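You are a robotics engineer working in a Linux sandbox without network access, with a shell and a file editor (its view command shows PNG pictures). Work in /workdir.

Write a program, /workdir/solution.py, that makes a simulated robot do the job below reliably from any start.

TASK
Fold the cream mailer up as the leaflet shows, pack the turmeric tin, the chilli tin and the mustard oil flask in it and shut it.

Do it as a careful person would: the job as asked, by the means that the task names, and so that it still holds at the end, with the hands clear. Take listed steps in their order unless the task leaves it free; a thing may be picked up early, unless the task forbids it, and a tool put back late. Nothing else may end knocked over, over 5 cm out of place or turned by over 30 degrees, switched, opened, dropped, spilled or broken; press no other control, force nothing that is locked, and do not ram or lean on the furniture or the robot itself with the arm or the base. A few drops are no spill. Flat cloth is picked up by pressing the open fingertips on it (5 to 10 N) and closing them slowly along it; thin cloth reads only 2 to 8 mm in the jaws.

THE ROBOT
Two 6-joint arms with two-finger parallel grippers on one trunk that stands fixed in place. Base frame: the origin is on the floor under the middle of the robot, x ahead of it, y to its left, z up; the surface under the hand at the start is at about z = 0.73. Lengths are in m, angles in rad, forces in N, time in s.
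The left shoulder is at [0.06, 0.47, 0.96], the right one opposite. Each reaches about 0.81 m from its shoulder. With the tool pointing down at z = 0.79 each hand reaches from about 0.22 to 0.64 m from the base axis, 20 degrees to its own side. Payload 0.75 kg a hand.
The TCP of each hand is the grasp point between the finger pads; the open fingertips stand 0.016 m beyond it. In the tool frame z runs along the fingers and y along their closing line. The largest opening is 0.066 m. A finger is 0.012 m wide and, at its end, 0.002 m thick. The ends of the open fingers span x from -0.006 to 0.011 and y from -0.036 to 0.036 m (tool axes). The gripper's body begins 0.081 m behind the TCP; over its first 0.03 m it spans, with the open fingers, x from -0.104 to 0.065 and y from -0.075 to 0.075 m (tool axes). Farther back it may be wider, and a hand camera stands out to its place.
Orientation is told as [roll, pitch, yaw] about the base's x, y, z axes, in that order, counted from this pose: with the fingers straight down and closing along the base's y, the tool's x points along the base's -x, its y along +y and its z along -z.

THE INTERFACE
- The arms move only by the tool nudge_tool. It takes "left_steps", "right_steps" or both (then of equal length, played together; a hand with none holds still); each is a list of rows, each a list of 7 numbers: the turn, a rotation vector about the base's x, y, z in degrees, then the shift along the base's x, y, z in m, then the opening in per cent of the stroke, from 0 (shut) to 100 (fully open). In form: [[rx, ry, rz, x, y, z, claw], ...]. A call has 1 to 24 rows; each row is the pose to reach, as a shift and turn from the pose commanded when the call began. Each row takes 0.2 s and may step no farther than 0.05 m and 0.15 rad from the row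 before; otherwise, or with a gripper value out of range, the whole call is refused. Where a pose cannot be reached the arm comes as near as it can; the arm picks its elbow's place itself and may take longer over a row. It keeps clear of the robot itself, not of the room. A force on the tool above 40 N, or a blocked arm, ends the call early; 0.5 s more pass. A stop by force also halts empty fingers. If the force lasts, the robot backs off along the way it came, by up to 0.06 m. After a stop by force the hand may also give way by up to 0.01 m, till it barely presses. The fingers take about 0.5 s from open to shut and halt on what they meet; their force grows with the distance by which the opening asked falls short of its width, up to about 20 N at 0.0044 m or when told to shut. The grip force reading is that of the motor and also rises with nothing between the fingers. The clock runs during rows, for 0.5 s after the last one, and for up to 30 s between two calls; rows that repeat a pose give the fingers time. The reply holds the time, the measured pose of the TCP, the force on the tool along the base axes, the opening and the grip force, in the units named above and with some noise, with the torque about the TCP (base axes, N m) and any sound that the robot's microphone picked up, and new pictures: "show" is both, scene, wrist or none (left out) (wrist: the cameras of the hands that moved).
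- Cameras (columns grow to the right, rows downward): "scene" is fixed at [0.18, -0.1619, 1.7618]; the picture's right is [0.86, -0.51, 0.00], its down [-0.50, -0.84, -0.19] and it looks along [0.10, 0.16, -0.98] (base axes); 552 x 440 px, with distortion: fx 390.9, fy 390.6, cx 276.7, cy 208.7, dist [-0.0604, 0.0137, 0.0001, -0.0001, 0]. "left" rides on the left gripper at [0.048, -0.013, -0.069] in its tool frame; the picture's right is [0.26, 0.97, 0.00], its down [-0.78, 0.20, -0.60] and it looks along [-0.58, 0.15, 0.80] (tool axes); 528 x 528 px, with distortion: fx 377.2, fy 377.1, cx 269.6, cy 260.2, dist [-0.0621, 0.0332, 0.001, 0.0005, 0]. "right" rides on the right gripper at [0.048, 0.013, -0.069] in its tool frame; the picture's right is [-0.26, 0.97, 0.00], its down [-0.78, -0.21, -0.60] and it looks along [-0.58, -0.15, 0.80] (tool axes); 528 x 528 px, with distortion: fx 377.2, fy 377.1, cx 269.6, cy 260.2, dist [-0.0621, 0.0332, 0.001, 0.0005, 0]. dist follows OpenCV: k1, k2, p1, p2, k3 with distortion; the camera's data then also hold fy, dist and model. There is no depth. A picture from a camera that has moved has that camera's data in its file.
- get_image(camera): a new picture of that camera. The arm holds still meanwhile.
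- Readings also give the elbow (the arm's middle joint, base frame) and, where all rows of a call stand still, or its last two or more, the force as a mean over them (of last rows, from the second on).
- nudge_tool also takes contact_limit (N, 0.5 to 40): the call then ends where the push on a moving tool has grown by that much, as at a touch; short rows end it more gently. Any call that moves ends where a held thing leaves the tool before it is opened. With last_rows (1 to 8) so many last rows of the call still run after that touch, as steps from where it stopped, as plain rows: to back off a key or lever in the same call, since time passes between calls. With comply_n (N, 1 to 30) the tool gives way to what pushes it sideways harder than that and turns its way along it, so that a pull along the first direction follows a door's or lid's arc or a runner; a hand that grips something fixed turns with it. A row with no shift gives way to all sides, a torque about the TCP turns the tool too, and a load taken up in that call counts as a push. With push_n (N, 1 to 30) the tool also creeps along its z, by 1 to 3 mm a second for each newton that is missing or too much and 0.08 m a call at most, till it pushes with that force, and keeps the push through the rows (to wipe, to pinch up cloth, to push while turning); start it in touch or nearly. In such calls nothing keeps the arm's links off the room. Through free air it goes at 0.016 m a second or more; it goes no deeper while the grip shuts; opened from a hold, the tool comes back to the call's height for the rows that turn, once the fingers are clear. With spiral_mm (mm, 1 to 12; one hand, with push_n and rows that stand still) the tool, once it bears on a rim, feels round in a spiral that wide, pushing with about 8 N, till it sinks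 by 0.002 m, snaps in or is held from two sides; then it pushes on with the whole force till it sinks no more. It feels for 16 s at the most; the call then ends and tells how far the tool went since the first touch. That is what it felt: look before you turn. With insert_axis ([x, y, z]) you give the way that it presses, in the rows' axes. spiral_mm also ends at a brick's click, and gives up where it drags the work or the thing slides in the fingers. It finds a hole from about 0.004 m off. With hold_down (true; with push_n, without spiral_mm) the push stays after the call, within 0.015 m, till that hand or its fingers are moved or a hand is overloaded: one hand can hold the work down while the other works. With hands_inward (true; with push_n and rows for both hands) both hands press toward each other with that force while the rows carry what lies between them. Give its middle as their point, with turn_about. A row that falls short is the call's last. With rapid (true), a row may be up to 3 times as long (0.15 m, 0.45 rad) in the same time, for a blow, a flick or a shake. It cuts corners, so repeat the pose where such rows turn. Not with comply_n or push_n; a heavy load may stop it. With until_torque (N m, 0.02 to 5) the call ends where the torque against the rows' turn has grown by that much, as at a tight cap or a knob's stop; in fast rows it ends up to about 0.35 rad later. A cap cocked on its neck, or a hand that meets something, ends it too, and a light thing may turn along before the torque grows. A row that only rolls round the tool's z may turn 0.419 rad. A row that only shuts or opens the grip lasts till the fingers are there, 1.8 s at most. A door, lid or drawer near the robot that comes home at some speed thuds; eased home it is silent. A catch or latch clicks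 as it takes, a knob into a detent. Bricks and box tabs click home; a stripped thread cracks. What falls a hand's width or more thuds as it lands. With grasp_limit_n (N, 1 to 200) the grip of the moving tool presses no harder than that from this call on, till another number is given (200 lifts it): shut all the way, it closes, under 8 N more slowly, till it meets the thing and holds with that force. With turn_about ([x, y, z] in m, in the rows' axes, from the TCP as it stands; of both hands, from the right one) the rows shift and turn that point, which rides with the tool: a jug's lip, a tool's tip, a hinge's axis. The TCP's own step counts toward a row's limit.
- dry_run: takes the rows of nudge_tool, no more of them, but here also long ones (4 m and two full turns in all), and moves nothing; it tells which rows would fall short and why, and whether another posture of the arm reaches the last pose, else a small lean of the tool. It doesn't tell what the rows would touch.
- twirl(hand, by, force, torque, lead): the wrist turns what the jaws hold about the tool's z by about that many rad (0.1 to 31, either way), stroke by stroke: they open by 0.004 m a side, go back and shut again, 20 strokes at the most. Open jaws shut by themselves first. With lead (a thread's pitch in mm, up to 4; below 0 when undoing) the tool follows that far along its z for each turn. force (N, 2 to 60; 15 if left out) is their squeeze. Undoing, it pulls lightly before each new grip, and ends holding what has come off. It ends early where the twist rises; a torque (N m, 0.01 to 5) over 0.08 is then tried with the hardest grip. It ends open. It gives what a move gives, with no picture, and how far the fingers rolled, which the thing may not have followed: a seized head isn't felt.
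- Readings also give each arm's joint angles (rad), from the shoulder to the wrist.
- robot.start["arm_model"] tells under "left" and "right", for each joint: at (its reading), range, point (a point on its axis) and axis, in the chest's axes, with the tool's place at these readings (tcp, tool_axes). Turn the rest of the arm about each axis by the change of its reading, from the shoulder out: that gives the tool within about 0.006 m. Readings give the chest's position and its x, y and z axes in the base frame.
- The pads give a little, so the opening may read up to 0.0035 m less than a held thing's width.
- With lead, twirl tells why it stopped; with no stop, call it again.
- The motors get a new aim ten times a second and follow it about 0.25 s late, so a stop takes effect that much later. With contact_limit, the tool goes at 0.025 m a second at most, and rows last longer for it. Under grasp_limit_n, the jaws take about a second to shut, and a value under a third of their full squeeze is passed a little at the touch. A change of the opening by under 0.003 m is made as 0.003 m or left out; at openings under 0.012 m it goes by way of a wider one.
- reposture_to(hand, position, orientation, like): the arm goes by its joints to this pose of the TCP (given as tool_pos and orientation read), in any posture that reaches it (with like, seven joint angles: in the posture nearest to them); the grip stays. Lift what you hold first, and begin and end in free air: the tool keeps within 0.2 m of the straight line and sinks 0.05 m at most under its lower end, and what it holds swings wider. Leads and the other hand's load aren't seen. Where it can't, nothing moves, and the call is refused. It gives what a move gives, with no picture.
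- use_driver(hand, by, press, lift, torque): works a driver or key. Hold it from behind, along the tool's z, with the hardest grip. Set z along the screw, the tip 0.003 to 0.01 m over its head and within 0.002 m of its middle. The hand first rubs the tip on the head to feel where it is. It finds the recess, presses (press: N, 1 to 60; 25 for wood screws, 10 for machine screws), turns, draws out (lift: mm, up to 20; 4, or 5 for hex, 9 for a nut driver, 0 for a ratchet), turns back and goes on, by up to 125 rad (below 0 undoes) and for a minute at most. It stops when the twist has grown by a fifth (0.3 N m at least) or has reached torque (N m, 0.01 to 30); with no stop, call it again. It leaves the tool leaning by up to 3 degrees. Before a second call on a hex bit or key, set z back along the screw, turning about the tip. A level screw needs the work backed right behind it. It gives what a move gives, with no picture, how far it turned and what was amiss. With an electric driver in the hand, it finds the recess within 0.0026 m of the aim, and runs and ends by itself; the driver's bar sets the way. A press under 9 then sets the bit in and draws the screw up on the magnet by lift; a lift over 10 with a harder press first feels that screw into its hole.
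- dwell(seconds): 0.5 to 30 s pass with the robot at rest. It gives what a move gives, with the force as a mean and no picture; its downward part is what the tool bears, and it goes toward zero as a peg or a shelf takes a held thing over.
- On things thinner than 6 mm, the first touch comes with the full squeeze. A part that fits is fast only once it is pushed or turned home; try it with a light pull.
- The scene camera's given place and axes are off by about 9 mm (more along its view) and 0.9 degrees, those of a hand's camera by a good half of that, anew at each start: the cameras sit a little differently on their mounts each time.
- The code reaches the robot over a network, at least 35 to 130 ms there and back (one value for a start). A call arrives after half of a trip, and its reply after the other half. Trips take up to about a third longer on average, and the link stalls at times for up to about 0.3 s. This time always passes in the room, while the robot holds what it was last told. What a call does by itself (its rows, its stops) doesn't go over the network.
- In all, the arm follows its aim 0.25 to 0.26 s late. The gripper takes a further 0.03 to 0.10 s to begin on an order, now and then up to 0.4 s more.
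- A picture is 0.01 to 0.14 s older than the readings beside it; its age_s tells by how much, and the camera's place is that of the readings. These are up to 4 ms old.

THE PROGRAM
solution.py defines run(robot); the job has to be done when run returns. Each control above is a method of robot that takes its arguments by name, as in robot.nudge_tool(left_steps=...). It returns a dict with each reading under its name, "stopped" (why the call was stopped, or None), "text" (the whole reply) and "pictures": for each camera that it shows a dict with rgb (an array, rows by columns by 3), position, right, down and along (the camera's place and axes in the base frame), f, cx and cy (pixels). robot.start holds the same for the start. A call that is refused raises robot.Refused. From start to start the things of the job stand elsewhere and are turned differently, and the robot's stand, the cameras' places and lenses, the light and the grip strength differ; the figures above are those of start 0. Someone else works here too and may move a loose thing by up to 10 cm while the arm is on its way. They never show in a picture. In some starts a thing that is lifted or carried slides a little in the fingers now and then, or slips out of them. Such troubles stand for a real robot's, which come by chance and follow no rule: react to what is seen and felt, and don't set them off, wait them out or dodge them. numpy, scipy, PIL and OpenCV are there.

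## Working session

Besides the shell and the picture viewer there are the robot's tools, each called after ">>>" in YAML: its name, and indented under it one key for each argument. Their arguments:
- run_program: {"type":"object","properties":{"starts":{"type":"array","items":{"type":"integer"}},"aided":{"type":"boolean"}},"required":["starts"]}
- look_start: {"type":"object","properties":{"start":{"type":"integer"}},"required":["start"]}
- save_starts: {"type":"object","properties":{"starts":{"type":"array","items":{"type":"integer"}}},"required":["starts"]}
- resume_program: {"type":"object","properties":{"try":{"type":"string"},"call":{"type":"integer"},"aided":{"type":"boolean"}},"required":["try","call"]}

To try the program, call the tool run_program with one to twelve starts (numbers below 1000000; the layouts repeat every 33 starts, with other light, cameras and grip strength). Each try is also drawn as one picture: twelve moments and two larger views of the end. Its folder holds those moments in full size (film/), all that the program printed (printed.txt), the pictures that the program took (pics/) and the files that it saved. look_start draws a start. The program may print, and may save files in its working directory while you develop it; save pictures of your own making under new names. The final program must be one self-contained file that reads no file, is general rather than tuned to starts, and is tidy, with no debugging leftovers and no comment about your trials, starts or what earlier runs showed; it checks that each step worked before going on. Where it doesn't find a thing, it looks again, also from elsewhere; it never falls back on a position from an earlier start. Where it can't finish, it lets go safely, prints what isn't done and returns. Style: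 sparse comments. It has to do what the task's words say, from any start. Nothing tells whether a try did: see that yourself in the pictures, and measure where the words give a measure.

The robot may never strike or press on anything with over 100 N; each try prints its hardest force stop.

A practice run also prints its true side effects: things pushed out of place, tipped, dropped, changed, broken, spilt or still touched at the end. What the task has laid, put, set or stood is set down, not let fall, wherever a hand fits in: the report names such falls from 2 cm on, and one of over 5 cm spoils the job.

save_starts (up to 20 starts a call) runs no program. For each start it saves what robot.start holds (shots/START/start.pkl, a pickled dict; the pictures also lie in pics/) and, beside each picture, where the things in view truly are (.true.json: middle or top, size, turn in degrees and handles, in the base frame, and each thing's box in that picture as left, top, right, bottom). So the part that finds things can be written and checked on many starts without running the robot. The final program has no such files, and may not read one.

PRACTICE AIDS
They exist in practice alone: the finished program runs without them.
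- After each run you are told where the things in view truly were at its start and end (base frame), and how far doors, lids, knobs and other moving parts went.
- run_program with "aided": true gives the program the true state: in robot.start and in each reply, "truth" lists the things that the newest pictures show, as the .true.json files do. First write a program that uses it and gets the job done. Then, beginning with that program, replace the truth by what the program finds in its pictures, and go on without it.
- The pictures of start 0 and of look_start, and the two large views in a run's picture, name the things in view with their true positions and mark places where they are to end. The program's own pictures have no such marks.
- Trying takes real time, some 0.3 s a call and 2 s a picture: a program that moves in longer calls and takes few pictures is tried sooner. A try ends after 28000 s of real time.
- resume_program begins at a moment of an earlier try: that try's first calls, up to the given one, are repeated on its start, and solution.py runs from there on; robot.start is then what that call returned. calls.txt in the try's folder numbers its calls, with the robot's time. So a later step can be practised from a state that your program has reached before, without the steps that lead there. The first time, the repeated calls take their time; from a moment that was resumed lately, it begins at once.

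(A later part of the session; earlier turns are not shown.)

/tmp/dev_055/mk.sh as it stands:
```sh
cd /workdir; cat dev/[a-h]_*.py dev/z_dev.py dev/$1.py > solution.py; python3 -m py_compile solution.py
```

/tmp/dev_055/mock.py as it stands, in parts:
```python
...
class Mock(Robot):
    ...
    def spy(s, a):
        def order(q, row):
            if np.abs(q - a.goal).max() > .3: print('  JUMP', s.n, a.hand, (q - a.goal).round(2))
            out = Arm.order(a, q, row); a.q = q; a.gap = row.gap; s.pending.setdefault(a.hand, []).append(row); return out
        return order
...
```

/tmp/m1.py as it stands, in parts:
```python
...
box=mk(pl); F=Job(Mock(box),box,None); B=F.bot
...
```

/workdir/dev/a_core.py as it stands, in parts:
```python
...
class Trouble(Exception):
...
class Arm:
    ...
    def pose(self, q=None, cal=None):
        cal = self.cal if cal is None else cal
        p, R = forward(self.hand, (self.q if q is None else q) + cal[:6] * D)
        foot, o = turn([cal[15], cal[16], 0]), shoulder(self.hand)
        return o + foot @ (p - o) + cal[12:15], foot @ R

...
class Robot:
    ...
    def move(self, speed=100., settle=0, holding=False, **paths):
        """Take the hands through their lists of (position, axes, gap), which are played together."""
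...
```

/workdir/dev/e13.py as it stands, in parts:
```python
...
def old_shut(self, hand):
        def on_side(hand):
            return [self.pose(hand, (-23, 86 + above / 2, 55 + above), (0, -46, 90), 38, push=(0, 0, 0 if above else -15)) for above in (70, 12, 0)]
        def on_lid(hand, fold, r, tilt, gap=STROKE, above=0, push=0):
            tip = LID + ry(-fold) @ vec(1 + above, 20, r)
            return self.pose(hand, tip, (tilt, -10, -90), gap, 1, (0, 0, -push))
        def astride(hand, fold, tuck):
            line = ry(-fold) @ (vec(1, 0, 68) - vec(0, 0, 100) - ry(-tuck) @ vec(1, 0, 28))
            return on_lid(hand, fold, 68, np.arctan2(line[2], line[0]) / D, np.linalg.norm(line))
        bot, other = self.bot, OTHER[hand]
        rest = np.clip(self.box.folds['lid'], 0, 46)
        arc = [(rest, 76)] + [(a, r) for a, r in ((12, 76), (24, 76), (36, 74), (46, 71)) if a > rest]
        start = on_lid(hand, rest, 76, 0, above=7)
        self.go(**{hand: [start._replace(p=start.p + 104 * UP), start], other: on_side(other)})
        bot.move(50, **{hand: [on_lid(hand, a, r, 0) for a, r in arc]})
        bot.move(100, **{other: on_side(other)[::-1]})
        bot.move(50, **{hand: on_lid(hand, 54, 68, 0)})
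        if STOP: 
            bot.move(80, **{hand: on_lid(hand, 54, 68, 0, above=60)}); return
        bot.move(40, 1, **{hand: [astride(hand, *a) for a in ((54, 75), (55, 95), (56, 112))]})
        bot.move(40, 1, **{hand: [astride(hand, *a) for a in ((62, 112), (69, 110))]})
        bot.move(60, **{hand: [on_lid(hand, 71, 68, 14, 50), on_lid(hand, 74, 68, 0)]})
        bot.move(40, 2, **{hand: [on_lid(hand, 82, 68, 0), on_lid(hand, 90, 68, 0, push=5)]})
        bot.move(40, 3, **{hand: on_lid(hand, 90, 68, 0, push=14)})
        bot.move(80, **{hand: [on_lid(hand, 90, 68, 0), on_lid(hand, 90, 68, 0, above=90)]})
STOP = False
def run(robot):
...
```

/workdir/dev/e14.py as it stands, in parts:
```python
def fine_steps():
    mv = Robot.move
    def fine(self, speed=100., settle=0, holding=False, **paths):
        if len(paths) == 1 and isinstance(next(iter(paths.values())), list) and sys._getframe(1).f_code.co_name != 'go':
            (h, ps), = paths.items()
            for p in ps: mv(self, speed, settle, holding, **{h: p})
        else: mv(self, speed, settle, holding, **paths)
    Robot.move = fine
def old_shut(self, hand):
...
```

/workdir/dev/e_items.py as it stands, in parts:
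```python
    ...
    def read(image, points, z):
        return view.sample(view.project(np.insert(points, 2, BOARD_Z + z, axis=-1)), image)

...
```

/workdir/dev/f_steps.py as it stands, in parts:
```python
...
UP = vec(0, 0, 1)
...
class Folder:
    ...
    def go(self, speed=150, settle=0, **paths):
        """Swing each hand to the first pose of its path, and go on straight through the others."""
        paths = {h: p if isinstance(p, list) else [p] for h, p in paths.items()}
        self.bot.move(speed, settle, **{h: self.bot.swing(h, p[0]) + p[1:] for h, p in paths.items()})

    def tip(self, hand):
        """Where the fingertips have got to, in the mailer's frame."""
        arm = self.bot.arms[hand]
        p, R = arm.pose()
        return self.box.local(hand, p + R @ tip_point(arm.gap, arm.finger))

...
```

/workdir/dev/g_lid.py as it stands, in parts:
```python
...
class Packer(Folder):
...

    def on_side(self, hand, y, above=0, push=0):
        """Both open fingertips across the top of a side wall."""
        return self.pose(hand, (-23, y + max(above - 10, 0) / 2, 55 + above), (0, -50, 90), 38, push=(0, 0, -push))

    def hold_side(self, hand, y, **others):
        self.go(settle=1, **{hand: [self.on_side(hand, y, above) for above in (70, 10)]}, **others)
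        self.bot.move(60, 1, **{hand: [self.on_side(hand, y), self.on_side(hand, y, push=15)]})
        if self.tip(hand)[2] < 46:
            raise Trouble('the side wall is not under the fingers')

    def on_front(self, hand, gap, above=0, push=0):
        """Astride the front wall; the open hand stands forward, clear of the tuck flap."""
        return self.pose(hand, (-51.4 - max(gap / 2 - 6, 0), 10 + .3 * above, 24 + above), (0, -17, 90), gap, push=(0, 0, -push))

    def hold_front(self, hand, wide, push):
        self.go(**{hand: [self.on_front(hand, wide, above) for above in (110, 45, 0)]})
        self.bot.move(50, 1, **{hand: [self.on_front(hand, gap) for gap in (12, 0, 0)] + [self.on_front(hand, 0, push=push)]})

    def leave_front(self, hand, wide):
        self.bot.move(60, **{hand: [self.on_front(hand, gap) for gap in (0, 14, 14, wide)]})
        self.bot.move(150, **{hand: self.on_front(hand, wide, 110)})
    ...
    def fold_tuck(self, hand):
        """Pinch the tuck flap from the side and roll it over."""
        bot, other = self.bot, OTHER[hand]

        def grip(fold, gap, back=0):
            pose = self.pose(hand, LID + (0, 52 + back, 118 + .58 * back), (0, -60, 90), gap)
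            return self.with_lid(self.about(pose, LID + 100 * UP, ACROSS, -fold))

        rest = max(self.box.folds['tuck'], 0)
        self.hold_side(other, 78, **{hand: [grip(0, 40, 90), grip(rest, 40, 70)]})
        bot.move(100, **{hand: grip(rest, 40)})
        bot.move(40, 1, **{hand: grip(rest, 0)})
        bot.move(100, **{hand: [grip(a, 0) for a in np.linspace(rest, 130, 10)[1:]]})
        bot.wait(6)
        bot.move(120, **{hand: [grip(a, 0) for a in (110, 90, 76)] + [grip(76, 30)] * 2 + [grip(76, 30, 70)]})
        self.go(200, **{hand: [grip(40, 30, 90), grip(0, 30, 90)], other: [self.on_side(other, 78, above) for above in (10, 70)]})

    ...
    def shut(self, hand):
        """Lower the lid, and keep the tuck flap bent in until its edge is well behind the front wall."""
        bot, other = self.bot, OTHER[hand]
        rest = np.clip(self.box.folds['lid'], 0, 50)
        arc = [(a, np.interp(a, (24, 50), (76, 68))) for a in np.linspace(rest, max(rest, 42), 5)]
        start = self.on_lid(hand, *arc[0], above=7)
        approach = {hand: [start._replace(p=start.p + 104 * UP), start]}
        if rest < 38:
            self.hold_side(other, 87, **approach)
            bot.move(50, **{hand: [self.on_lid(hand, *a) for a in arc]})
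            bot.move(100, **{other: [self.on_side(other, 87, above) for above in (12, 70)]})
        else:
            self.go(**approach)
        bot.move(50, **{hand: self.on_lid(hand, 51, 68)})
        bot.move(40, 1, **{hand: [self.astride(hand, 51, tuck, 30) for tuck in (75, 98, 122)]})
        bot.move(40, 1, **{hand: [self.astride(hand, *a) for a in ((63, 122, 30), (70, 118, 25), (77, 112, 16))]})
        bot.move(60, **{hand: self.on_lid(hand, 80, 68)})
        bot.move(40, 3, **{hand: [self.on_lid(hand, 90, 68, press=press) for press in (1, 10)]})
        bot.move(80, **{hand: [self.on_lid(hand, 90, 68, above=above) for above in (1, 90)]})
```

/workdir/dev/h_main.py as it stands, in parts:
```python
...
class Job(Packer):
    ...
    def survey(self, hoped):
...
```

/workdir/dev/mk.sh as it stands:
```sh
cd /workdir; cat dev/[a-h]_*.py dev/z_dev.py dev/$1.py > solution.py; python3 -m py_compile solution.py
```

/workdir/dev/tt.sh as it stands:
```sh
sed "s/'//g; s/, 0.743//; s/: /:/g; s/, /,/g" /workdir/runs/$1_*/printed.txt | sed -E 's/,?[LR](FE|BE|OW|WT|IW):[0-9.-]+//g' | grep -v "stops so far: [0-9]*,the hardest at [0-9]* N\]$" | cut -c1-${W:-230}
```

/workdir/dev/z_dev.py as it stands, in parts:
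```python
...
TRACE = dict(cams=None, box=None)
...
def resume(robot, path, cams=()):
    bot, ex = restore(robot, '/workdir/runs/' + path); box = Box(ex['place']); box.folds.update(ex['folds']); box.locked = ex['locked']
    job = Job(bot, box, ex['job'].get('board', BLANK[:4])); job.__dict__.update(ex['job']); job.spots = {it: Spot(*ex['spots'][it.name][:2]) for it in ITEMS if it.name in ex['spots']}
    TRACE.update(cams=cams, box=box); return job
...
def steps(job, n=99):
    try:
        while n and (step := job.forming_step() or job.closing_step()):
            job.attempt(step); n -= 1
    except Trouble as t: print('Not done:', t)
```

>>> resume_program:
  try: "057_start47"
  call: 342
  aided: true

```text
start 47: the program ran to its end; ended at 841 s after 16 calls; force stops 0; side effects: none; picture: runs/061_start47/film.png
truly, at the start (base frame, m): cream mailer middle [0.398, -0.12, 0.743], turned -90.0 degrees; turmeric tin middle [0.417, 0.192, 0.755], turned 101.0 degrees; cream mailer inside top [0.402, -0.12, 0.744], turned -90.0 degrees; chilli tin middle [0.571, 0.042, 0.755], turned -20.0 degrees; mustard oil flask middle [0.432, -0.386, 0.752], turned 90.0 degrees; cream mailer right back ear middle [0.473, -0.23, 0.743], turned to 0.0 degrees (shut 90.0, open 0.0); cream mailer right outer wall middle [0.398, -0.237, 0.743], turned to 0.0 degrees (shut 90.0, open 0.0); cream mailer right wall top middle [0.398, -0.265, 0.743], turned to -0.0 degrees (shut 90.0, open 0.0); cream mailer right inner wall middle [0.398, -0.293, 0.743], turned to -0.0 degrees (shut 90.0, open 0.0); cream mailer right lid wing middle [0.552, -0.222, 0.743], turned to 0.0 degrees (shut 90.0, open 0.0); cream mailer right front ear middle [0.323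, -0.23, 0.743], turned to -0.0 degrees (shut 90.0, open 0.0); cream mailer left inner wall middle [0.398, 0.053, 0.743], turned to -0.0 degrees (shut 90.0, open 0.0); cream mailer back wall middle [0.475, -0.12, 0.743], turned to -0.0 degrees (shut 90.0, open 0.0); cream mailer left wall top middle [0.398, 0.025, 0.743], turned to -0.0 degrees (shut 90.0, open 0.0); blue styling board middle [0.463, -0.12, 0.736], turned -90.0 degrees; cream mailer left front ear middle [0.323, -0.01, 0.743], turned to -0.0 degrees (shut 90.0, open 0.0)
truly, at the end (base frame, m): cream mailer middle [0.341, -0.019, 0.743], turned -87.0 degrees; cream mailer left wall top middle [0.336, 0.069, 0.795], turned to 87.7 degrees (shut 90.0, open 0.0); cream mailer right wall top middle [0.345, -0.108, 0.795], turned to 86.4 degrees (shut 90.0, open 0.0); cream mailer left outer wall middle [0.336, 0.072, 0.769], turned to 89.5 degrees (shut 90.0, open 0.0); cream mailer left lid wing middle [0.335, 0.062, 0.774], turned to 93.0 degrees (shut 90.0, open 0.0); cream mailer left inner wall middle [0.336, 0.066, 0.77], turned to 91.5 degrees (shut 90.0, open 0.0); cream mailer right outer wall middle [0.345, -0.11, 0.769], turned to 89.5 degrees (shut 90.0, open 0.0); cream mailer right lid wing middle [0.344, -0.101, 0.774], turned to 93.7 degrees (shut 90.0, open 0.0); cream mailer right inner wall middle [0.345, -0.105, 0.77], turned to 92.7 degrees (shut 90.0, open 0.0); cream mailer lid middle [0.34, -0.019, 0.793], turned to 90.9 degrees (shut 90.0, open 0.0); cream mailer back wall middle [0.391, -0.017, 0.769], turned to 91.5 degrees (shut 90.0, open 0.0); blue styling board middle [0.464, -0.12, 0.736], turned -90.0 degrees; cream mailer front wall middle [0.289, -0.022, 0.769],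 turned to 89.0 degrees (shut 90.0, open 0.0); cream mailer tuck flap middle [0.291, -0.022, 0.768], turned to 88.6 degrees (shut 90.0, open 0.0); red towel middle [0.621, 0.378, 0.755], its own corners [[0.714, 0.306, 0.731], [0.607, 0.398, 0.731], [0.571, 0.312, 0.731], [0.702, 0.422, 0.731]], 21% lying open
truly, parts that move: cream mailer right back ear turns from 90 (shut) to 0 (open) degrees: 0 at the start, 0 to 91.2 on the way, 89.5 at the end; cream mailer right outer wall turns from 90 (shut) to 0 (open) degrees: 0 at the start, 0 to 90.5 on the way, 89.5 at the end; cream mailer right wall top turns from 90 (shut) to 0 (open) degrees: -0 at the start, -0 to 86.5 on the way, 86.4 at the end; cream mailer right inner wall turns from 90 (shut) to 0 (open) degrees: -0 at the start, -0 to 92.7 on the way, 92.7 at the end; cream mailer right lid wing turns from 90 (shut) to 0 (open) degrees: 0 at the start, 0 to 93.8 on the way, 93.7 at the end; cream mailer right front ear turns from 90 (shut) to 0 (open) degrees: -0 at the start, -0 to 91.2 on the way, 89.4 at the end; cream mailer left inner wall turns from 90 (shut) to 0 (open) degrees: -0 at the start, -0 to 91.5 on the way, 91.5 at the end; cream mailer back wall turns from 90 (shut) to 0 (open) degrees: -0 at the start, -0 to 91.5 on the way, 91.5 at the end
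old_shut t816 L [59,21,131] g64 F[0,0,2] R [-25,91,51] g37 F[-4,-10,18] [344]
old_shut t818 L [6,20,108] g64 F[4,-5,2] R [-25,91,51] g37 F[-5,-9,19] [345]
old_shut t820 L [5,20,107] g64 F[4,-4,0] R [-24,117,122] g38 F[3,2,-2] [346]
old_shut t821 L [0,20,99] g64 F[0,0,3] R [-24,118,123] g38 F[3,2,-2] [347]
old_shut t824 L [-6,19,92] g35 F[2,-5,0] R [-24,118,123] g38 F[2,2,-2] [348]
old_shut t826 L [-12,18,83] g35 F[0,-1,4] R [-24,118,123] g38 F[2,2,-2] [349]
old_shut t829 L [-11,19,78] g66 F[-2,4,2] R [-25,118,123] g38 F[2,1,-1] [350]
old_shut t831 L [-18,21,53] g66 F[1,0,7] R [-25,119,124] g38 F[1,1,-2] [351]
old_shut t832 L [-18,21,52] g66 F[3,-3,22] R [-25,119,124] g38 F[1,2,-2] [352]
old_shut t834 L [-17,20,141] g66 F[0,0,-3] R [-25,119,124] g38 F[2,1,-2] [353]
rest t841 L [-1,171,195] g66 F[4,-2,-2] R [-2,171,198] g65 F[3,1,-1] [355]
SEEN[358] t841 337,-21,2.9 (341,-19,3,tilt0) L92/91 TF83/89 LLW91/93 RLW91/94 RWT90/86 t:14,45/12,52 c:14,-61/13,-54 m:12,-5
```

```bash
cd /workdir; sh dev/tt.sh 061 | sed -n '11,$p'; cat dev/old_shut.py > dev/e14.py; cat >> dev/e14.py <<'EOF'
def run(robot):
    job = resume(robot, '057_start43/ck_338.pkl', ('scene', 'left', 'right'))
    fine_steps()
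    old_shut(job, 'left')
EOF
sh dev/mk.sh e14
```

```text
rest t841 L [-1,171,195] g66 F[4,-2,-2] R [-2,171,198] g65 F[3,1,-1] [355]
SEEN[358] t841 337,-21,2.9 (341,-19,3,tilt0) L92/91 TF83/89 LLW91/93 RLW91/94 RWT90/86 t:14,45/12,52 c:14,-61/13,-54 m:12,-5
```

```bash
cd /workdir; python3 - <<'EOF'
s=open('dev/old_shut.py').read()
s=s.replace('''        bot.move(40, 1, **{hand: [astride(hand, *a) for a in ((54, 75), (55, 95), (56, 112))]})
        bot.move(40, 1, **{hand: [astride(hand, *a) for a in ((62, 112), (69, 110))]})
        bot.move(60, **{hand: [on_lid(hand, 71, 68, 14, 50), on_lid(hand, 74, 68, 0)]})''','''        if not MISS:
            bot.move(40, 1, **{hand: [astride(hand, *a) for a in ((54, 75), (55, 95), (56, 112))]})
            bot.move(40, 1, **{hand: [astride(hand, *a) for a in ((62, 112), (69, 110))]})
            bot.move(60, **{hand: [on_lid(hand, 71, 68, 14, 50), on_lid(hand, 74, 68, 0)]})''').replace("STOP = False","STOP = MISS = False")
open('dev/old_shut.py','w').write(s)
open('dev/e13.py','w').write(s+'''MISS = True
def run(robot):
    job = resume(robot, '057_start47/ck_342.pkl', ())
    old_shut(job, 'left')
    job.survey({'lid': 90, 'tuck': 89})
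    TRACE['cams'] = ('scene', 'left'); fine_steps()
    steps(job, 1)
''')
EOF
sh dev/mk.sh e13
```

```text
(no output)
```

>>> resume_program:
  try: "057_start47"
  call: 342
  aided: true

```text
start 47: the program ran to its end; ended at 873 s after 60 calls; force stops 0; side effects: none; picture: runs/062_start47/film.png
truly, at the start (base frame, m): cream mailer middle [0.398, -0.12, 0.743], turned -90.0 degrees; turmeric tin middle [0.417, 0.192, 0.755], turned 101.0 degrees; cream mailer inside top [0.402, -0.12, 0.744], turned -90.0 degrees; chilli tin middle [0.571, 0.042, 0.755], turned -20.0 degrees; mustard oil flask middle [0.432, -0.386, 0.752], turned 90.0 degrees; cream mailer right back ear middle [0.473, -0.23, 0.743], turned to 0.0 degrees (shut 90.0, open 0.0); cream mailer right outer wall middle [0.398, -0.237, 0.743], turned to 0.0 degrees (shut 90.0, open 0.0); cream mailer right wall top middle [0.398, -0.265, 0.743], turned to -0.0 degrees (shut 90.0, open 0.0); cream mailer right inner wall middle [0.398, -0.293, 0.743], turned to -0.0 degrees (shut 90.0, open 0.0); cream mailer right lid wing middle [0.552, -0.222, 0.743], turned to 0.0 degrees (shut 90.0, open 0.0); cream mailer right front ear middle [0.323, -0.23, 0.743], turned to -0.0 degrees (shut 90.0, open 0.0); cream mailer left inner wall middle [0.398, 0.053, 0.743], turned to -0.0 degrees (shut 90.0, open 0.0); cream mailer back wall middle [0.475, -0.12, 0.743], turned to -0.0 degrees (shut 90.0, open 0.0); cream mailer left wall top middle [0.398, 0.025, 0.743], turned to -0.0 degrees (shut 90.0, open 0.0); blue styling board middle [0.463, -0.12, 0.736], turned -90.0 degrees; cream mailer left front ear middle [0.323, -0.01, 0.743], turned to -0.0 degrees (shut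 90.0, open 0.0)
truly, at the end (base frame, m): cream mailer middle [0.361, -0.021, 0.743], turned -92.0 degrees; cream mailer right lid wing middle [0.355, -0.102, 0.809], turned to 93.7 degrees (shut 90.0, open 0.0); cream mailer left lid wing middle [0.36, 0.06, 0.809], turned to 92.9 degrees (shut 90.0, open 0.0); cream mailer right wall top middle [0.358, -0.11, 0.795], turned to 86.4 degrees (shut 90.0, open 0.0); cream mailer left wall top middle [0.364, 0.067, 0.795], turned to 87.7 degrees (shut 90.0, open 0.0); cream mailer right outer wall middle [0.358, -0.112, 0.769], turned to 89.5 degrees (shut 90.0, open 0.0); cream mailer left outer wall middle [0.364, 0.07, 0.769], turned to 89.5 degrees (shut 90.0, open 0.0); cream mailer tuck flap middle [0.309, -0.02, 0.843], turned to 61.3 degrees (shut 90.0, open 0.0); cream mailer lid middle [0.37, -0.022, 0.824], turned to 53.5 degrees (shut 90.0, open 0.0); blue styling board middle [0.464, -0.12, 0.736], turned -90.0 degrees; cream mailer front wall middle [0.31, -0.02, 0.769], turned to 90.8 degrees (shut 90.0, open 0.0); cream mailer back wall middle [0.411, -0.023, 0.769], turned to 91.2 degrees (shut 90.0, open 0.0); red towel middle [0.621, 0.378, 0.755], its own corners [[0.714, 0.306, 0.731], [0.607, 0.398, 0.731], [0.571, 0.312, 0.731], [0.702, 0.422, 0.731]], 21% lying open
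truly, parts that move: cream mailer right back ear turns from 90 (shut) to 0 (open) degrees: 0 at the start, 0 to 91.2 on the way, 89.6 at the end; cream mailer right outer wall turns from 90 (shut) to 0 (open) degrees: 0 at the start, 0 to 90.5 on the way, 89.5 at the end; cream mailer right wall top turns from 90 (shut) to 0 (open) degrees: -0 at the start, -0 to 86.5 on the way, 86.4 at the end; cream mailer right inner wall turns from 90 (shut) to 0 (open) degrees: -0 at the start, -0 to 92.8 on the way, 92.8 at the end; cream mailer right lid wing turns from 90 (shut) to 0 (open) degrees: 0 at the start, 0 to 93.8 on the way, 93.7 at the end; cream mailer right front ear turns from 90 (shut) to 0 (open) degrees: -0 at the start, -0 to 91.2 on the way, 89.5 at the end; cream mailer left inner wall turns from 90 (shut) to 0 (open) degrees: -0 at the start, -0 to 91.5 on the way, 91.5 at the end; cream mailer back wall turns from 90 (shut) to 0 (open) degrees: -0 at the start, -0 to 91.5 on the way, 91.2 at the end
ine t848 L [-2,20,96] g42 F[2,-7,-1] R [0,173,198] g66 F[1,0,-2]  [368] box [0.349, -0.02, 0.743] -89.0 0 {'BW': 90.2, 'FW': 90.6, 'L': 55.1, 'RLW': 93.7, 'ROW': 89.5, 'RWT': 86.4, 'TF': 89.9}
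fine t850 L [-2,19,95] g32 F[2,-6,0] R [0,173,198] g66 F[1,1,-3]  [371] box [0.36, -0.022, 0.743] -91.0 0 {'BW': 90.2, 'FW': 90.6, 'L': 59.6, 'RLW': 93.7, 'ROW': 89.5, 'RWT': 86.4, 'TF': 94.5}
fine t853 L [-11,19,84] g32 F[0,-1,1] R [0,173,198] g66 F[1,0,-2]  [374] box [0.36, -0.022, 0.743] -91.0 0 {'BW': 90.3, 'FW': 90.6, 'LLW': 93.0, 'LWT': 87.7, 'L': 69.0, 'RLW': 93.7, 'ROW': 89.5, 'RWT': 86.4, 'TF': 88.6}
fine t854 L [-15,20,75] g31 F[-2,5,2] R [0,173,198] g66 F[2,0,-1]  [377] box [0.36, -0.022, 0.743] -91.0 0 {'BW': 90.9, 'FW': 90.6, 'LLW': 93.0, 'LWT': 87.7, 'L': 75.2, 'RLW': 93.7, 'ROW': 89.5, 'RWT': 86.4, 'TF': 76.1}
fine t856 L [-17,22,66] g32 F[-1,4,1] R [0,173,199] g66 F[1,0,-1]  [380] box [0.36, -0.022, 0.743] -91.0 0 {'BW': 91.4, 'FW': 90.6, 'LLW': 93.0, 'LWT': 87.7, 'L': 81.2, 'RLW': 93.7, 'ROW': 89.5, 'RWT': 86.4, 'TF': 75.9}
fine t858 L [-17,22,62] g66 F[-1,4,2] R [0,173,199] g66 F[1,1,-1]  [383] box [0.361, -0.022, 0.743] -92.0 0 {'BW': 91.5, 'FW': 90.6, 'LLW': 93.0, 'LWT': 87.7, 'L': 83.9, 'RLW': 93.7, 'ROW': 89.5, 'RWT': 86.4, 'TF': 74.6}
fine t860 L [-17,21,58] g65 F[-1,4,10] R [0,173,199] g66 F[1,1,-2]  [386] box [0.361, -0.022, 0.743] -92.0 0 {'BW': 91.5, 'FW': 91.5, 'LWT': 87.7, 'L': 87.1, 'RIW': 92.8, 'RLW': 93.7, 'ROW': 89.5, 'RWT': 86.4, 'TF': 55.4}
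fine t862 L [-17,21,57] g66 F[-1,-1,19] R [0,173,199] g66 F[0,0,0]  [389] box [0.361, -0.022, 0.743] -92.0 0 {'BW': 91.5, 'FW': 91.5, 'LWT': 87.7, 'L': 87.5, 'RIW': 92.8, 'RLW': 93.7, 'ROW': 89.5, 'RWT': 86.4, 'TF': 44.0}
fine t863 L [-17,22,57] g66 F[0,-2,4] R [0,173,199] g66 F[0,1,-1]  [392] box [0.361, -0.022, 0.743] -92.0 0 {'BW': 91.5, 'FW': 91.5, 'LWT': 87.7, 'L': 87.5, 'RIW': 92.8, 'RLW': 93.7, 'ROW': 89.5, 'RWT': 86.4, 'TF': 43.8}
fine t865 L [-17,21,141] g66 F[0,0,-3] R [0,174,199] g66 F[1,0,-2]  [395] box [0.361, -0.021, 0.743] -92.0 0 {'BW': 91.2, 'FW': 90.8, 'L': 53.5, 'RIW': 92.8, 'RLW': 93.7, 'ROW': 89.5, 'RWT': 86.4, 'TF': 61.3}
fine t872 L [-1,170,195] g66 F[2,-2,-2] R [0,170,197] g66 F[-2,0,0]  [399] box [0.361, -0.021, 0.743] -92.0 0 {'BW': 91.2, 'FW': 90.8, 'LLW': 92.9, 'LOW': 89.5, 'LWT': 87.7, 'L': 53.5, 'RLW': 93.7, 'ROW': 89.5, 'RWT': 86.4, 'TF': 61.3}
SEEN[402] t872 356,-23,-1.8 (361,-21,-2,tilt0) L57/54 TF60/61 LLW92/93 RLW92/94 RWT90/86 RIW90/93 t:-9,47 c:-0,-59 m:-7,-2
```

```bash
cd /workdir; sh dev/tt.sh 062 | sed -n '8,$p'; sh dev/mk.sh e14
```

```text
rest t834 L [-1,171,195] g64 F[4,-2,-1] R [0,170,196] g66 F[2,2,-2] [352]
SEEN[355] t834 343,-22,1.7 (348,-20,2,tilt0) L53/50 TF60/61 LLW91/93 RLW93/94 RWT90/86 t:7,47 c:9,-59/13,-53 m:7,-3
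STEP shut the lid
fine t844 L [2,20,104] g64 F[0,0,1] R [0,173,197] g66 F[2,1,0]  [359] box [0.348,-0.02] -88.0 0 {BW:91.2,FW:90.7,LLW:93.0,L:50.1,RLW:93.8,TF:61.3}
fine t845 L [-2,19,99] g64 F[0,0,1] R [0,173,198] g66 F[1,1,-1]  [362] box [0.348,-0.02] -88.0 0 {BW:91.2,FW:90.7,L:50.6,RLW:93.8,TF:64.3}
fine t846 L [-1,19,99] g51 F[-3,6,0] R [0,173,198] g66 F[2,0,0]  [365] box [0.346,-0.02] -88.0 0 {BW:90.6,FW:90.7,L:50.2,RLW:93.8,TF:73.3}
fine t848 L [-2,20,96] g42 F[2,-7,-1] R [0,173,198] g66 F[1,0,-2]  [368] box [0.349,-0.02] -89.0 0 {BW:90.2,FW:90.6,L:55.1,RLW:93.7,TF:89.9}
fine t850 L [-2,19,95] g32 F[2,-6,0] R [0,173,198] g66 F[1,1,-3]  [371] box [0.36,-0.022] -91.0 0 {BW:90.2,FW:90.6,L:59.6,RLW:93.7,TF:94.5}
fine t853 L [-11,19,84] g32 F[0,-1,1] R [0,173,198] g66 F[1,0,-2]  [374] box [0.36,-0.022] -91.0 0 {BW:90.3,FW:90.6,LLW:93.0,L:69.0,RLW:93.7,TF:88.6}
fine t854 L [-15,20,75] g31 F[-2,5,2] R [0,173,198] g66 F[2,0,-1]  [377] box [0.36,-0.022] -91.0 0 {BW:90.9,FW:90.6,LLW:93.0,L:75.2,RLW:93.7,TF:76.1}
fine t856 L [-17,22,66] g32 F[-1,4,1] R [0,173,199] g66 F[1,0,-1]  [380] box [0.36,-0.022] -91.0 0 {BW:91.4,FW:90.6,LLW:93.0,L:81.2,RLW:93.7,TF:75.9}
fine t858 L [-17,22,62] g66 F[-1,4,2] R [0,173,199] g66 F[1,1,-1]  [383] box [0.361,-0.022] -92.0 0 {BW:91.5,FW:90.6,LLW:93.0,L:83.9,RLW:93.7,TF:74.6}
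fine t860 L [-17,21,58] g65 F[-1,4,10] R [0,173,199] g66 F[1,1,-2]  [386] box [0.361,-0.022] -92.0 0 {BW:91.5,FW:91.5,L:87.1,RLW:93.7,TF:55.4}
fine t862 L [-17,21,57] g66 F[-1,-1,19] R [0,173,199] g66 F[0,0,0]  [389] box [0.361,-0.022] -92.0 0 {BW:91.5,FW:91.5,L:87.5,RLW:93.7,TF:44.0}
fine t863 L [-17,22,57] g66 F[0,-2,4] R [0,173,199] g66 F[0,1,-1]  [392] box [0.361,-0.022] -92.0 0 {BW:91.5,FW:91.5,L:87.5,RLW:93.7,TF:43.8}
fine t865 L [-17,21,141] g66 F[0,0,-3] R [0,174,199] g66 F[1,0,-2]  [395] box [0.361,-0.021] -92.0 0 {BW:91.2,FW:90.8,L:53.5,RLW:93.7,TF:61.3}
fine t872 L [-1,170,195] g66 F[2,-2,-2] R [0,170,197] g66 F[-2,0,0]  [399] box [0.361,-0.021] -92.0 0 {BW:91.2,FW:90.8,LLW:92.9,L:53.5,RLW:93.7,TF:61.3}
SEEN[402] t872 356,-23,-1.8 (361,-21,-2,tilt0) L57/54 TF60/61 LLW92/93 RLW92/94 RWT90/86 RIW90/93 t:-9,47 c:-0,-59 m:-7,-2
```

```bash
cd /workdir; python3 - <<'EOF'
s=open('dev/g_lid.py').read()
old=s[s.index("        rest = np.clip(self.box.folds['lid'], 0, 50)"):s.index("        bot.move(40, 1, **{hand: [self.astride(hand, *a) for a in ((63")]
new='''        arc = [(a, np.interp(a, (24, 50), (76, 68))) for a in np.linspace(np.clip(self.box.folds['lid'], 0, 50), 51, 6)]
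        start = self.on_lid(hand, *arc[0], above=7)
        off = self.hold_side(other, 88, **{hand: [start._replace(p=start.p + 104 * UP), start]})
        bot.move(50, 1, **{hand: [self.on_lid(hand, *a) for a in arc]})
        bot.move(40, 1, **{hand: [self.astride(hand, 51, tuck, 30) for tuck in (75, 98, 122)]})
        bot.move(100, **{other: off})
'''
s=s.replace(old,new)
old=s[s.index("    def on_side(self"):s.index("    def on_front(self")]
new='''    def hold_side(self, hand, y, **others):
        """Press both open fingertips on the top of a side wall. Returns the way off it."""
        def on_wall(above=0, push=0):
            return self.pose(hand, (-23, y + max(above - 10, 0) / 2, 55 + above), (0, -50, 90), 38, push=(0, 0, -push))

        self.go(**{hand: on_wall(70)}, **others)
        for _ in range(3):
            self.bot.move(100, 1, **{hand: on_wall(10)})
            self.bot.move(60, 1, **{hand: [on_wall(), on_wall(push=15)]})
            if self.tip(hand)[2] > 46:
                return [on_wall(12), on_wall(70)]
            self.bot.move(60, **{hand: on_wall(20)})
            y -= 4
        raise Trouble('the side wall is not under the fingers')

'''
s=s.replace(old,new)
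s=s.replace("        self.hold_side(other, 78, **","        off = self.hold_side(other, 78, **").replace("other: [self.on_side(other, 78, above) for above in (10, 70)]})","other: off})")
open('dev/g_lid.py','w').write(s)
s=open('dev/mock.py').read()
s=s.replace("a.q = q; a.gap","a.q = q; a.gap")
EOF
python3 /tmp/m1.py "(340,-20,0)" | sed -n '/== tray/,$p'; sh dev/mk.sh e13
```

```text
== tray
time 318.5 calls 105
  JUMP 113 right [-0.05  0.02 -0.1  -0.25  0.01  0.37]
  JUMP 113 right [-0.04  0.04 -0.1  -0.21  0.06  0.33]
== tuck
108 hold_side (4) q5 0.60 q6 1.10 1 L:f+1/left front ear@0; 5 L:f+1/front@0
109 fold_tuck (4) q5 0.60 q6 1.08 1 L:f+1/left front ear@0; 5 L:f+1/front@0
110 fold_tuck (3) q5 0.60 q6 1.04 1 L:f+1/left front ear@0; 5 L:f+1/front@0
111 fold_tuck (27) q5 0.60 q6 2.13 1 L:f+1/left front ear@0; 5 L:f+1/front@0
112 fold_tuck (17) q5 0.60 q6 2.05 1 L:f+1/left front ear@0; 5 L:f+1/front@0
113 fold_tuck (10) q5 0.60 q6 1.12 6 L:f+1/left front ear@0
time 347.7 calls 114
== wing
time 376.0 calls 122
== wing
124 hold_front (7) q5 0.56 q6 2.41 3 R:rail/right wing@2
125 fold_wing (23) q5 0.59 q6 2.38 3 R:rail/right wing@0
126 fold_wing (14) q5 0.59 q6 2.38 3 R:rail/right wing@0
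127 fold_wing (7) q5 0.59 q6 2.38 3 R:rail/right wing@0
128 leave_front (6) q5 0.55 q6 2.43 3 R:rail/right wing@0
time 404.3 calls 130
== shut
133 hold_side (4) q5 0.67 q6 0.64 2 R:f-1/right front ear@0
134 shut (11) q5 0.67 q6 0.63 2 R:f-1/right front ear@0
135 shut (14) q5 0.67 q6 0.61 2 R:f-1/right front ear@0
137 shut (13) q5 0.71 q6 0.92 5 L:rail/tuck@12
138 shut (6) q5 0.71 q6 0.92 -4 L:rail/tuck@5; 4 L:f-1/front@0
139 shut (4) q5 0.71 q6 0.92 -4 L:rail/tuck@0
140 shut (7) q5 0.71 q6 0.92 -3 L:rail/tuck@0
time 437.8 calls 141
```

>>> resume_program:
  try: "057_start47"
  call: 342
  aided: true

```text
start 47: the program ran to its end; ended at 887 s after 90 calls; force stops 0; side effects: none; picture: runs/063_start47/film.png
truly, at the start (base frame, m): cream mailer middle [0.398, -0.12, 0.743], turned -90.0 degrees; turmeric tin middle [0.417, 0.192, 0.755], turned 101.0 degrees; cream mailer inside top [0.402, -0.12, 0.744], turned -90.0 degrees; chilli tin middle [0.571, 0.042, 0.755], turned -20.0 degrees; mustard oil flask middle [0.432, -0.386, 0.752], turned 90.0 degrees; cream mailer right back ear middle [0.473, -0.23, 0.743], turned to 0.0 degrees (shut 90.0, open 0.0); cream mailer right outer wall middle [0.398, -0.237, 0.743], turned to 0.0 degrees (shut 90.0, open 0.0); cream mailer right wall top middle [0.398, -0.265, 0.743], turned to -0.0 degrees (shut 90.0, open 0.0); cream mailer right inner wall middle [0.398, -0.293, 0.743], turned to -0.0 degrees (shut 90.0, open 0.0); cream mailer right lid wing middle [0.552, -0.222, 0.743], turned to 0.0 degrees (shut 90.0, open 0.0); cream mailer right front ear middle [0.323, -0.23, 0.743], turned to -0.0 degrees (shut 90.0, open 0.0); cream mailer left inner wall middle [0.398,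 0.053, 0.743], turned to -0.0 degrees (shut 90.0, open 0.0); cream mailer back wall middle [0.475, -0.12, 0.743], turned to -0.0 degrees (shut 90.0, open 0.0); cream mailer left wall top middle [0.398, 0.025, 0.743], turned to -0.0 degrees (shut 90.0, open 0.0); blue styling board middle [0.463, -0.12, 0.736], turned -90.0 degrees; cream mailer left front ear middle [0.323, -0.01, 0.743], turned to -0.0 degrees (shut 90.0, open 0.0)
truly, at the end (base frame, m): cream mailer middle [0.35, -0.019, 0.743], turned -89.0 degrees; cream mailer left wall top middle [0.349, 0.069, 0.795], turned to 87.7 degrees (shut 90.0, open 0.0); cream mailer right wall top middle [0.351, -0.108, 0.795], turned to 86.3 degrees (shut 90.0, open 0.0); cream mailer left outer wall middle [0.349, 0.072, 0.769], turned to 89.5 degrees (shut 90.0, open 0.0); cream mailer left lid wing middle [0.349, 0.062, 0.774], turned to 93.0 degrees (shut 90.0, open 0.0); cream mailer right outer wall middle [0.351, -0.11, 0.769], turned to 89.5 degrees (shut 90.0, open 0.0); cream mailer left inner wall middle [0.349, 0.066, 0.77], turned to 91.5 degrees (shut 90.0, open 0.0); cream mailer right lid wing middle [0.35, -0.101, 0.774], turned to 93.7 degrees (shut 90.0, open 0.0); cream mailer right inner wall middle [0.351, -0.105, 0.77], turned to 92.8 degrees (shut 90.0, open 0.0); cream mailer lid middle [0.35, -0.019, 0.793], turned to 91.0 degrees (shut 90.0, open 0.0); blue styling board middle [0.464, -0.12, 0.736], turned -90.0 degrees; cream mailer front wall middle [0.299, -0.02, 0.769], turned to 89.1 degrees (shut 90.0, open 0.0); cream mailer tuck flap middle [0.301, -0.02, 0.768], turned to 88.5 degrees (shut 90.0, open 0.0); cream mailer back wall middle [0.401, -0.019, 0.769], turned to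 91.4 degrees (shut 90.0, open 0.0); red towel middle [0.621, 0.378, 0.755], its own corners [[0.714, 0.306, 0.731], [0.607, 0.398, 0.731], [0.571, 0.312, 0.731], [0.702, 0.422, 0.731]], 21% lying open
truly, parts that move: cream mailer right back ear turns from 90 (shut) to 0 (open) degrees: 0 at the start, 0 to 91.2 on the way, 89.6 at the end; cream mailer right outer wall turns from 90 (shut) to 0 (open) degrees: 0 at the start, 0 to 90.5 on the way, 89.5 at the end; cream mailer right wall top turns from 90 (shut) to 0 (open) degrees: -0 at the start, -0 to 86.5 on the way, 86.3 at the end; cream mailer right inner wall turns from 90 (shut) to 0 (open) degrees: -0 at the start, -0 to 92.8 on the way, 92.8 at the end; cream mailer right lid wing turns from 90 (shut) to 0 (open) degrees: 0 at the start, 0 to 94 on the way, 93.7 at the end; cream mailer right front ear turns from 90 (shut) to 0 (open) degrees: -0 at the start, -0 to 91.2 on the way, 89.4 at the end; cream mailer left inner wall turns from 90 (shut) to 0 (open) degrees: -0 at the start, -0 to 91.5 on the way, 91.5 at the end; cream mailer back wall turns from 90 (shut) to 0 (open) degrees: -0 at the start, -0 to 91.5 on the way, 91.4 at the end
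-0.02, 0.743] -89.0 0 {'BW': 89.1, 'FW': 90.6, 'L': 56.8, 'RLW': 93.8, 'ROW': 89.5, 'RWT': 86.3, 'TF': 112.9}
fine t865 L [-5,19,95] g31 F[1,-5,-1] R [-24,118,122] g38 F[3,3,-3]  [401] box [0.349, -0.02, 0.743] -89.0 0 {'BW': 89.1, 'FW': 90.6, 'L': 56.7, 'RLW': 93.8, 'ROW': 89.5, 'RWT': 86.3, 'TF': 112.4}
fine t867 L [-11,19,83] g31 F[0,-2,2] R [-24,118,123] g38 F[2,2,-2]  [404] box [0.351, -0.02, 0.743] -90.0 0 {'BW': 90.1, 'FW': 90.6, 'LWT': 87.7, 'L': 67.3, 'RLW': 93.8, 'ROW': 89.5, 'RWT': 86.3, 'TF': 109.4}
fine t869 L [-16,20,74] g31 F[-3,6,2] R [-24,119,123] g38 F[3,2,-2]  [407] box [0.351, -0.02, 0.743] -90.0 0 {'BW': 90.8, 'FW': 90.3, 'LWT': 87.7, 'L': 74.0, 'RIW': 92.8, 'RLW': 93.8, 'ROW': 89.5, 'RWT': 86.3, 'TF': 101.5}
fine t871 L [-17,22,65] g31 F[-3,4,2] R [-24,119,123] g38 F[2,1,-2]  [410] box [0.351, -0.02, 0.743] -90.0 0 {'BW': 90.9, 'FW': 90.2, 'LWT': 87.7, 'L': 81.2, 'RIW': 92.8, 'RLW': 93.8, 'ROW': 89.5, 'RWT': 86.3, 'TF': 97.3}
fine t873 L [-16,23,63] g66 F[-1,4,2] R [-25,119,123] g38 F[2,1,-2]  [413] box [0.35, -0.02, 0.743] -89.0 0 {'BW': 91.3, 'FW': 89.7, 'LWT': 87.7, 'L': 83.1, 'RIW': 92.8, 'RLW': 93.7, 'ROW': 89.5, 'RWT': 86.3, 'TF': 95.9}
fine t874 L [-17,22,52] g66 F[0,1,9] R [-25,119,123] g38 F[2,2,-2]  [416] box [0.35, -0.02, 0.743] -89.0 0 {'BW': 91.2, 'FW': 89.3, 'LWT': 87.7, 'L': 91.2, 'RFE': 89.4, 'RIW': 92.8, 'RLW': 93.7, 'ROW': 89.5, 'RWT': 86.3, 'TF': 88.3}
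fine t876 L [-17,22,52] g66 F[0,0,14] R [-25,119,124] g38 F[2,2,-2]  [419] box [0.35, -0.02, 0.743] -89.0 0 {'BW': 91.4, 'FW': 89.1, 'LWT': 87.7, 'L': 91.1, 'RFE': 89.4, 'RIW': 92.8, 'RLW': 93.7, 'ROW': 89.5, 'RWT': 86.3, 'TF': 88.5}
fine t877 L [-20,22,53] g66 F[-1,3,0] R [-25,119,124] g38 F[2,2,-2]  [422] box [0.35, -0.019, 0.743] -89.0 0 {'BW': 91.4, 'FW': 89.1, 'LWT': 87.7, 'L': 91.0, 'RFE': 89.4, 'RIW': 92.8, 'RLW': 93.7, 'ROW': 89.5, 'RWT': 86.3, 'TF': 88.5}
fine t879 L [-19,20,142] g66 F[1,-1,-2] R [-25,120,123] g38 F[2,1,-3]  [425] box [0.35, -0.019, 0.743] -89.0 0 {'BW': 91.4, 'FW': 89.1, 'L': 91.0, 'RFE': 89.4, 'RIW': 92.8, 'RLW': 93.7, 'ROW': 89.5, 'RWT': 86.3, 'TF': 88.5}
fine t886 L [2,172,195] g66 F[4,-2,-2] R [0,171,196] g66 F[3,1,-1]  [429] box [0.35, -0.019, 0.743] -89.0 0 {'BW': 91.4, 'FW': 89.1, 'LIW': 91.5, 'LLW': 93.0, 'LOW': 89.5, 'LWT': 87.7, 'L': 91.0, 'RFE': 89.4, 'RIW': 92.8, 'RLW': 93.7, 'ROW': 89.5, 'RWT': 86.3, 'TF': 88.5}
SEEN[432] t886 347,-21,0.6 (350,-19,1,tilt0) L92/91 TF83/88 LLW92/93 RLW93/94 RWT90/86 RIW90/93 t:2,46 c:7,-60 m:3,-4
```

```bash
cd /workdir; sh dev/tt.sh 063 | sed -n '8,$p'; sh dev/mk.sh e12
```

```text
rest t834 L [0,171,195] g64 F[5,-2,-1] R [0,170,196] g66 F[2,2,-2] [352]
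SEEN[355] t834 343,-22,1.7 (347,-20,1,tilt0) L53/50 TF60/61 LLW92/93 RLW93/94 RWT90/86 t:7,46 c:10,-60/13,-54 m:7,-3
STEP shut the lid
fine t844 L [3,21,106] g64 F[0,-1,2] R [-22,119,124] g38 F[-1,-2,1]  [359] box [0.347,-0.02] -89.0 0 {BW:91.2,FW:90.8,LLW:93.0,L:50.0,RLW:93.8,TF:61.3}
fine t846 L [2,21,104] g64 F[-1,0,2] R [-22,89,65] g38 F[-3,-2,2]  [362] box [0.347,-0.02] -89.0 0 {BW:91.2,FW:90.8,L:50.0,RLW:93.8,TF:61.3}
fine t847 L [2,21,103] g64 F[0,2,1] R [-23,87,58] g38 F[-4,-2,4]  [365] box [0.347,-0.02] -89.0 0 {BW:91.0,FW:90.7,L:50.0,RLW:94.0,TF:61.7}
fine t849 L [2,21,103] g64 F[0,1,1] R [-23,88,57] g38 F[3,2,22]  [368] box [0.347,-0.02] -88.0 0 {BW:90.9,FW:90.7,L:49.9,RLW:93.8,TF:63.1}
fine t850 L [-1,20,100] g64 F[0,-1,1] R [-23,88,57] g38 F[2,2,21]  [371] box [0.347,-0.02,0.744] -88.0 0 {BW:90.9,FW:90.7,L:50.3,RLW:93.8,TF:65.0}
fine t851 L [-1,20,100] g64 F[0,-1,1] R [-23,88,58] g38 F[2,2,22]  [374] box [0.347,-0.02,0.744] -88.0 0 {BW:90.9,FW:90.7,L:50.3,RLW:93.8,TF:65.7}
fine t852 L [-2,20,98] g64 F[2,-1,2] R [-23,88,58] g38 F[2,2,23]  [377] box [0.347,-0.02,0.744] -88.0 1 {BW:90.9,FW:90.6,L:51.2,RLW:93.8,TF:66.0}
fine t854 L [-2,20,97] g64 F[-1,0,1] R [-23,88,58] g38 F[3,2,23]  [380] box [0.347,-0.02,0.744] -88.0 1 {BW:90.9,FW:90.6,L:51.6,RLW:93.8,TF:66.0}
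fine t855 L [-3,20,97] g64 F[-2,3,2] R [-23,89,57] g38 F[3,2,22]  [383] box [0.347,-0.02,0.744] -88.0 1 {BW:90.9,FW:90.6,L:52.2,RLW:93.8,TF:66.0}
fine t856 L [-3,20,97] g64 F[0,-1,2] R [-24,89,57] g38 F[2,2,22]  [386] box [0.347,-0.02,0.744] -88.0 1 {BW:90.9,FW:90.6,L:52.3,RLW:93.8,TF:66.0}
fine t857 L [-2,19,99] g50 F[-4,6,0] R [-23,89,57] g38 F[2,1,23]  [389] box [0.347,-0.02,0.744] -88.0 1 {BW:90.9,FW:90.6,L:51.0,RLW:93.8,TF:71.6}
fine t860 L [-1,20,96] g44 F[3,-5,-1] R [-25,90,55] g38 F[1,0,21]  [392] box [0.347,-0.019] -88.0 0 {BW:89.9,FW:90.6,L:54.6,RLW:93.8,TF:92.6}
fine t862 L [-4,19,95] g31 F[1,-6,0] R [-25,91,55] g39 F[2,0,18]  [395] box [0.347,-0.02] -89.0 0 {BW:89.0,FW:90.6,L:56.9,RLW:93.8,TF:116.9}
fine t863 L [-4,19,95] g31 F[0,-4,-1] R [-25,92,64] g38 F[1,2,-3]  [398] box [0.349,-0.02] -89.0 0 {BW:89.1,FW:90.6,L:56.8,RLW:93.8,TF:112.9}
fine t865 L [-5,19,95] g31 F[1,-5,-1] R [-24,118,122] g38 F[3,3,-3]  [401] box [0.349,-0.02] -89.0 0 {BW:89.1,FW:90.6,L:56.7,RLW:93.8,TF:112.4}
fine t867 L [-11,19,83] g31 F[0,-2,2] R [-24,118,123] g38 F[2,2,-2]  [404] box [0.351,-0.02] -90.0 0 {BW:90.1,FW:90.6,L:67.3,RLW:93.8,TF:109.4}
fine t869 L [-16,20,74] g31 F[-3,6,2] R [-24,119,123] g38 F[3,2,-2]  [407] box [0.351,-0.02] -90.0 0 {BW:90.8,FW:90.3,L:74.0,RLW:93.8,TF:101.5}
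fine t871 L [-17,22,65] g31 F[-3,4,2] R [-24,119,123] g38 F[2,1,-2]  [410] box [0.351,-0.02] -90.0 0 {BW:90.9,FW:90.2,L:81.2,RLW:93.8,TF:97.3}
fine t873 L [-16,23,63] g66 F[-1,4,2] R [-25,119,123] g38 F[2,1,-2]  [413] box [0.35,-0.02] -89.0 0 {BW:91.3,FW:89.7,L:83.1,RLW:93.7,TF:95.9}
fine t874 L [-17,22,52] g66 F[0,1,9] R [-25,119,123] g38 F[2,2,-2]  [416] box [0.35,-0.02] -89.0 0 {BW:91.2,FW:89.3,L:91.2,RLW:93.7,TF:88.3}
fine t876 L [-17,22,52] g66 F[0,0,14] R [-25,119,124] g38 F[2,2,-2]  [419] box [0.35,-0.02] -89.0 0 {BW:91.4,FW:89.1,L:91.1,RLW:93.7,TF:88.5}
fine t877 L [-20,22,53] g66 F[-1,3,0] R [-25,119,124] g38 F[2,2,-2]  [422] box [0.35,-0.019] -89.0 0 {BW:91.4,FW:89.1,L:91.0,RLW:93.7,TF:88.5}
fine t879 L [-19,20,142] g66 F[1,-1,-2] R [-25,120,123] g38 F[2,1,-3]  [425] box [0.35,-0.019] -89.0 0 {BW:91.4,FW:89.1,L:91.0,RLW:93.7,TF:88.5}
fine t886 L [2,172,195] g66 F[4,-2,-2] R [0,171,196] g66 F[3,1,-1]  [429] box [0.35,-0.019] -89.0 0 {BW:91.4,FW:89.1,LLW:93.0,L:91.0,RLW:93.7,TF:88.5}
SEEN[432] t886 347,-21,0.6 (350,-19,1,tilt0) L92/91 TF83/88 LLW92/93 RLW93/94 RWT90/86 RIW90/93 t:2,46 c:7,-60 m:3,-4
```

```bash
cd /workdir; python3 - <<'EOF'
s=open('dev/g_lid.py').read()
s=s.replace('''        bot.move(100, **{other: off})
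        bot.move(40, 1, **{hand: [self.astride(hand, *a) for a in ((63, 122, 30), (70, 118, 25), (77, 112, 16))]})
        bot.move(60, **{hand: self.on_lid(hand, 80, 68)})
''','''        bot.move(40, 1, **{hand: [self.astride(hand, *a) for a in ((63, 122, 30), (70, 118, 25), (76, 112, 17))]})
        bot.move(100, **{other: off})
        bot.move(60, **{hand: self.on_lid(hand, 80, 68)})
''')
open('dev/g_lid.py','w').write(s)
EOF
python3 /tmp/m1.py "(340,-20,0)" | sed -n '/== shut/,$p'; sh dev/mk.sh e12
```

```text
== shut
133 hold_side (4) q5 0.67 q6 0.64 2 R:f-1/right front ear@0
134 shut (11) q5 0.67 q6 0.63 2 R:f-1/right front ear@0
135 shut (14) q5 0.67 q6 0.61 2 R:f-1/right front ear@0
136 shut (13) q5 0.67 q6 0.61 2 R:f-1/right front ear@0; 6 L:rail/tuck@12
137 shut (5) q5 0.67 q6 0.92 6 L:rail/tuck@0
138 shut (7) q5 0.71 q6 0.92 -4 L:rail/tuck@6; 5 L:f-1/front@0
139 shut (4) q5 0.71 q6 0.92 -4 L:rail/tuck@0
140 shut (7) q5 0.71 q6 0.92 -3 L:rail/tuck@0
time 438.0 calls 141
```

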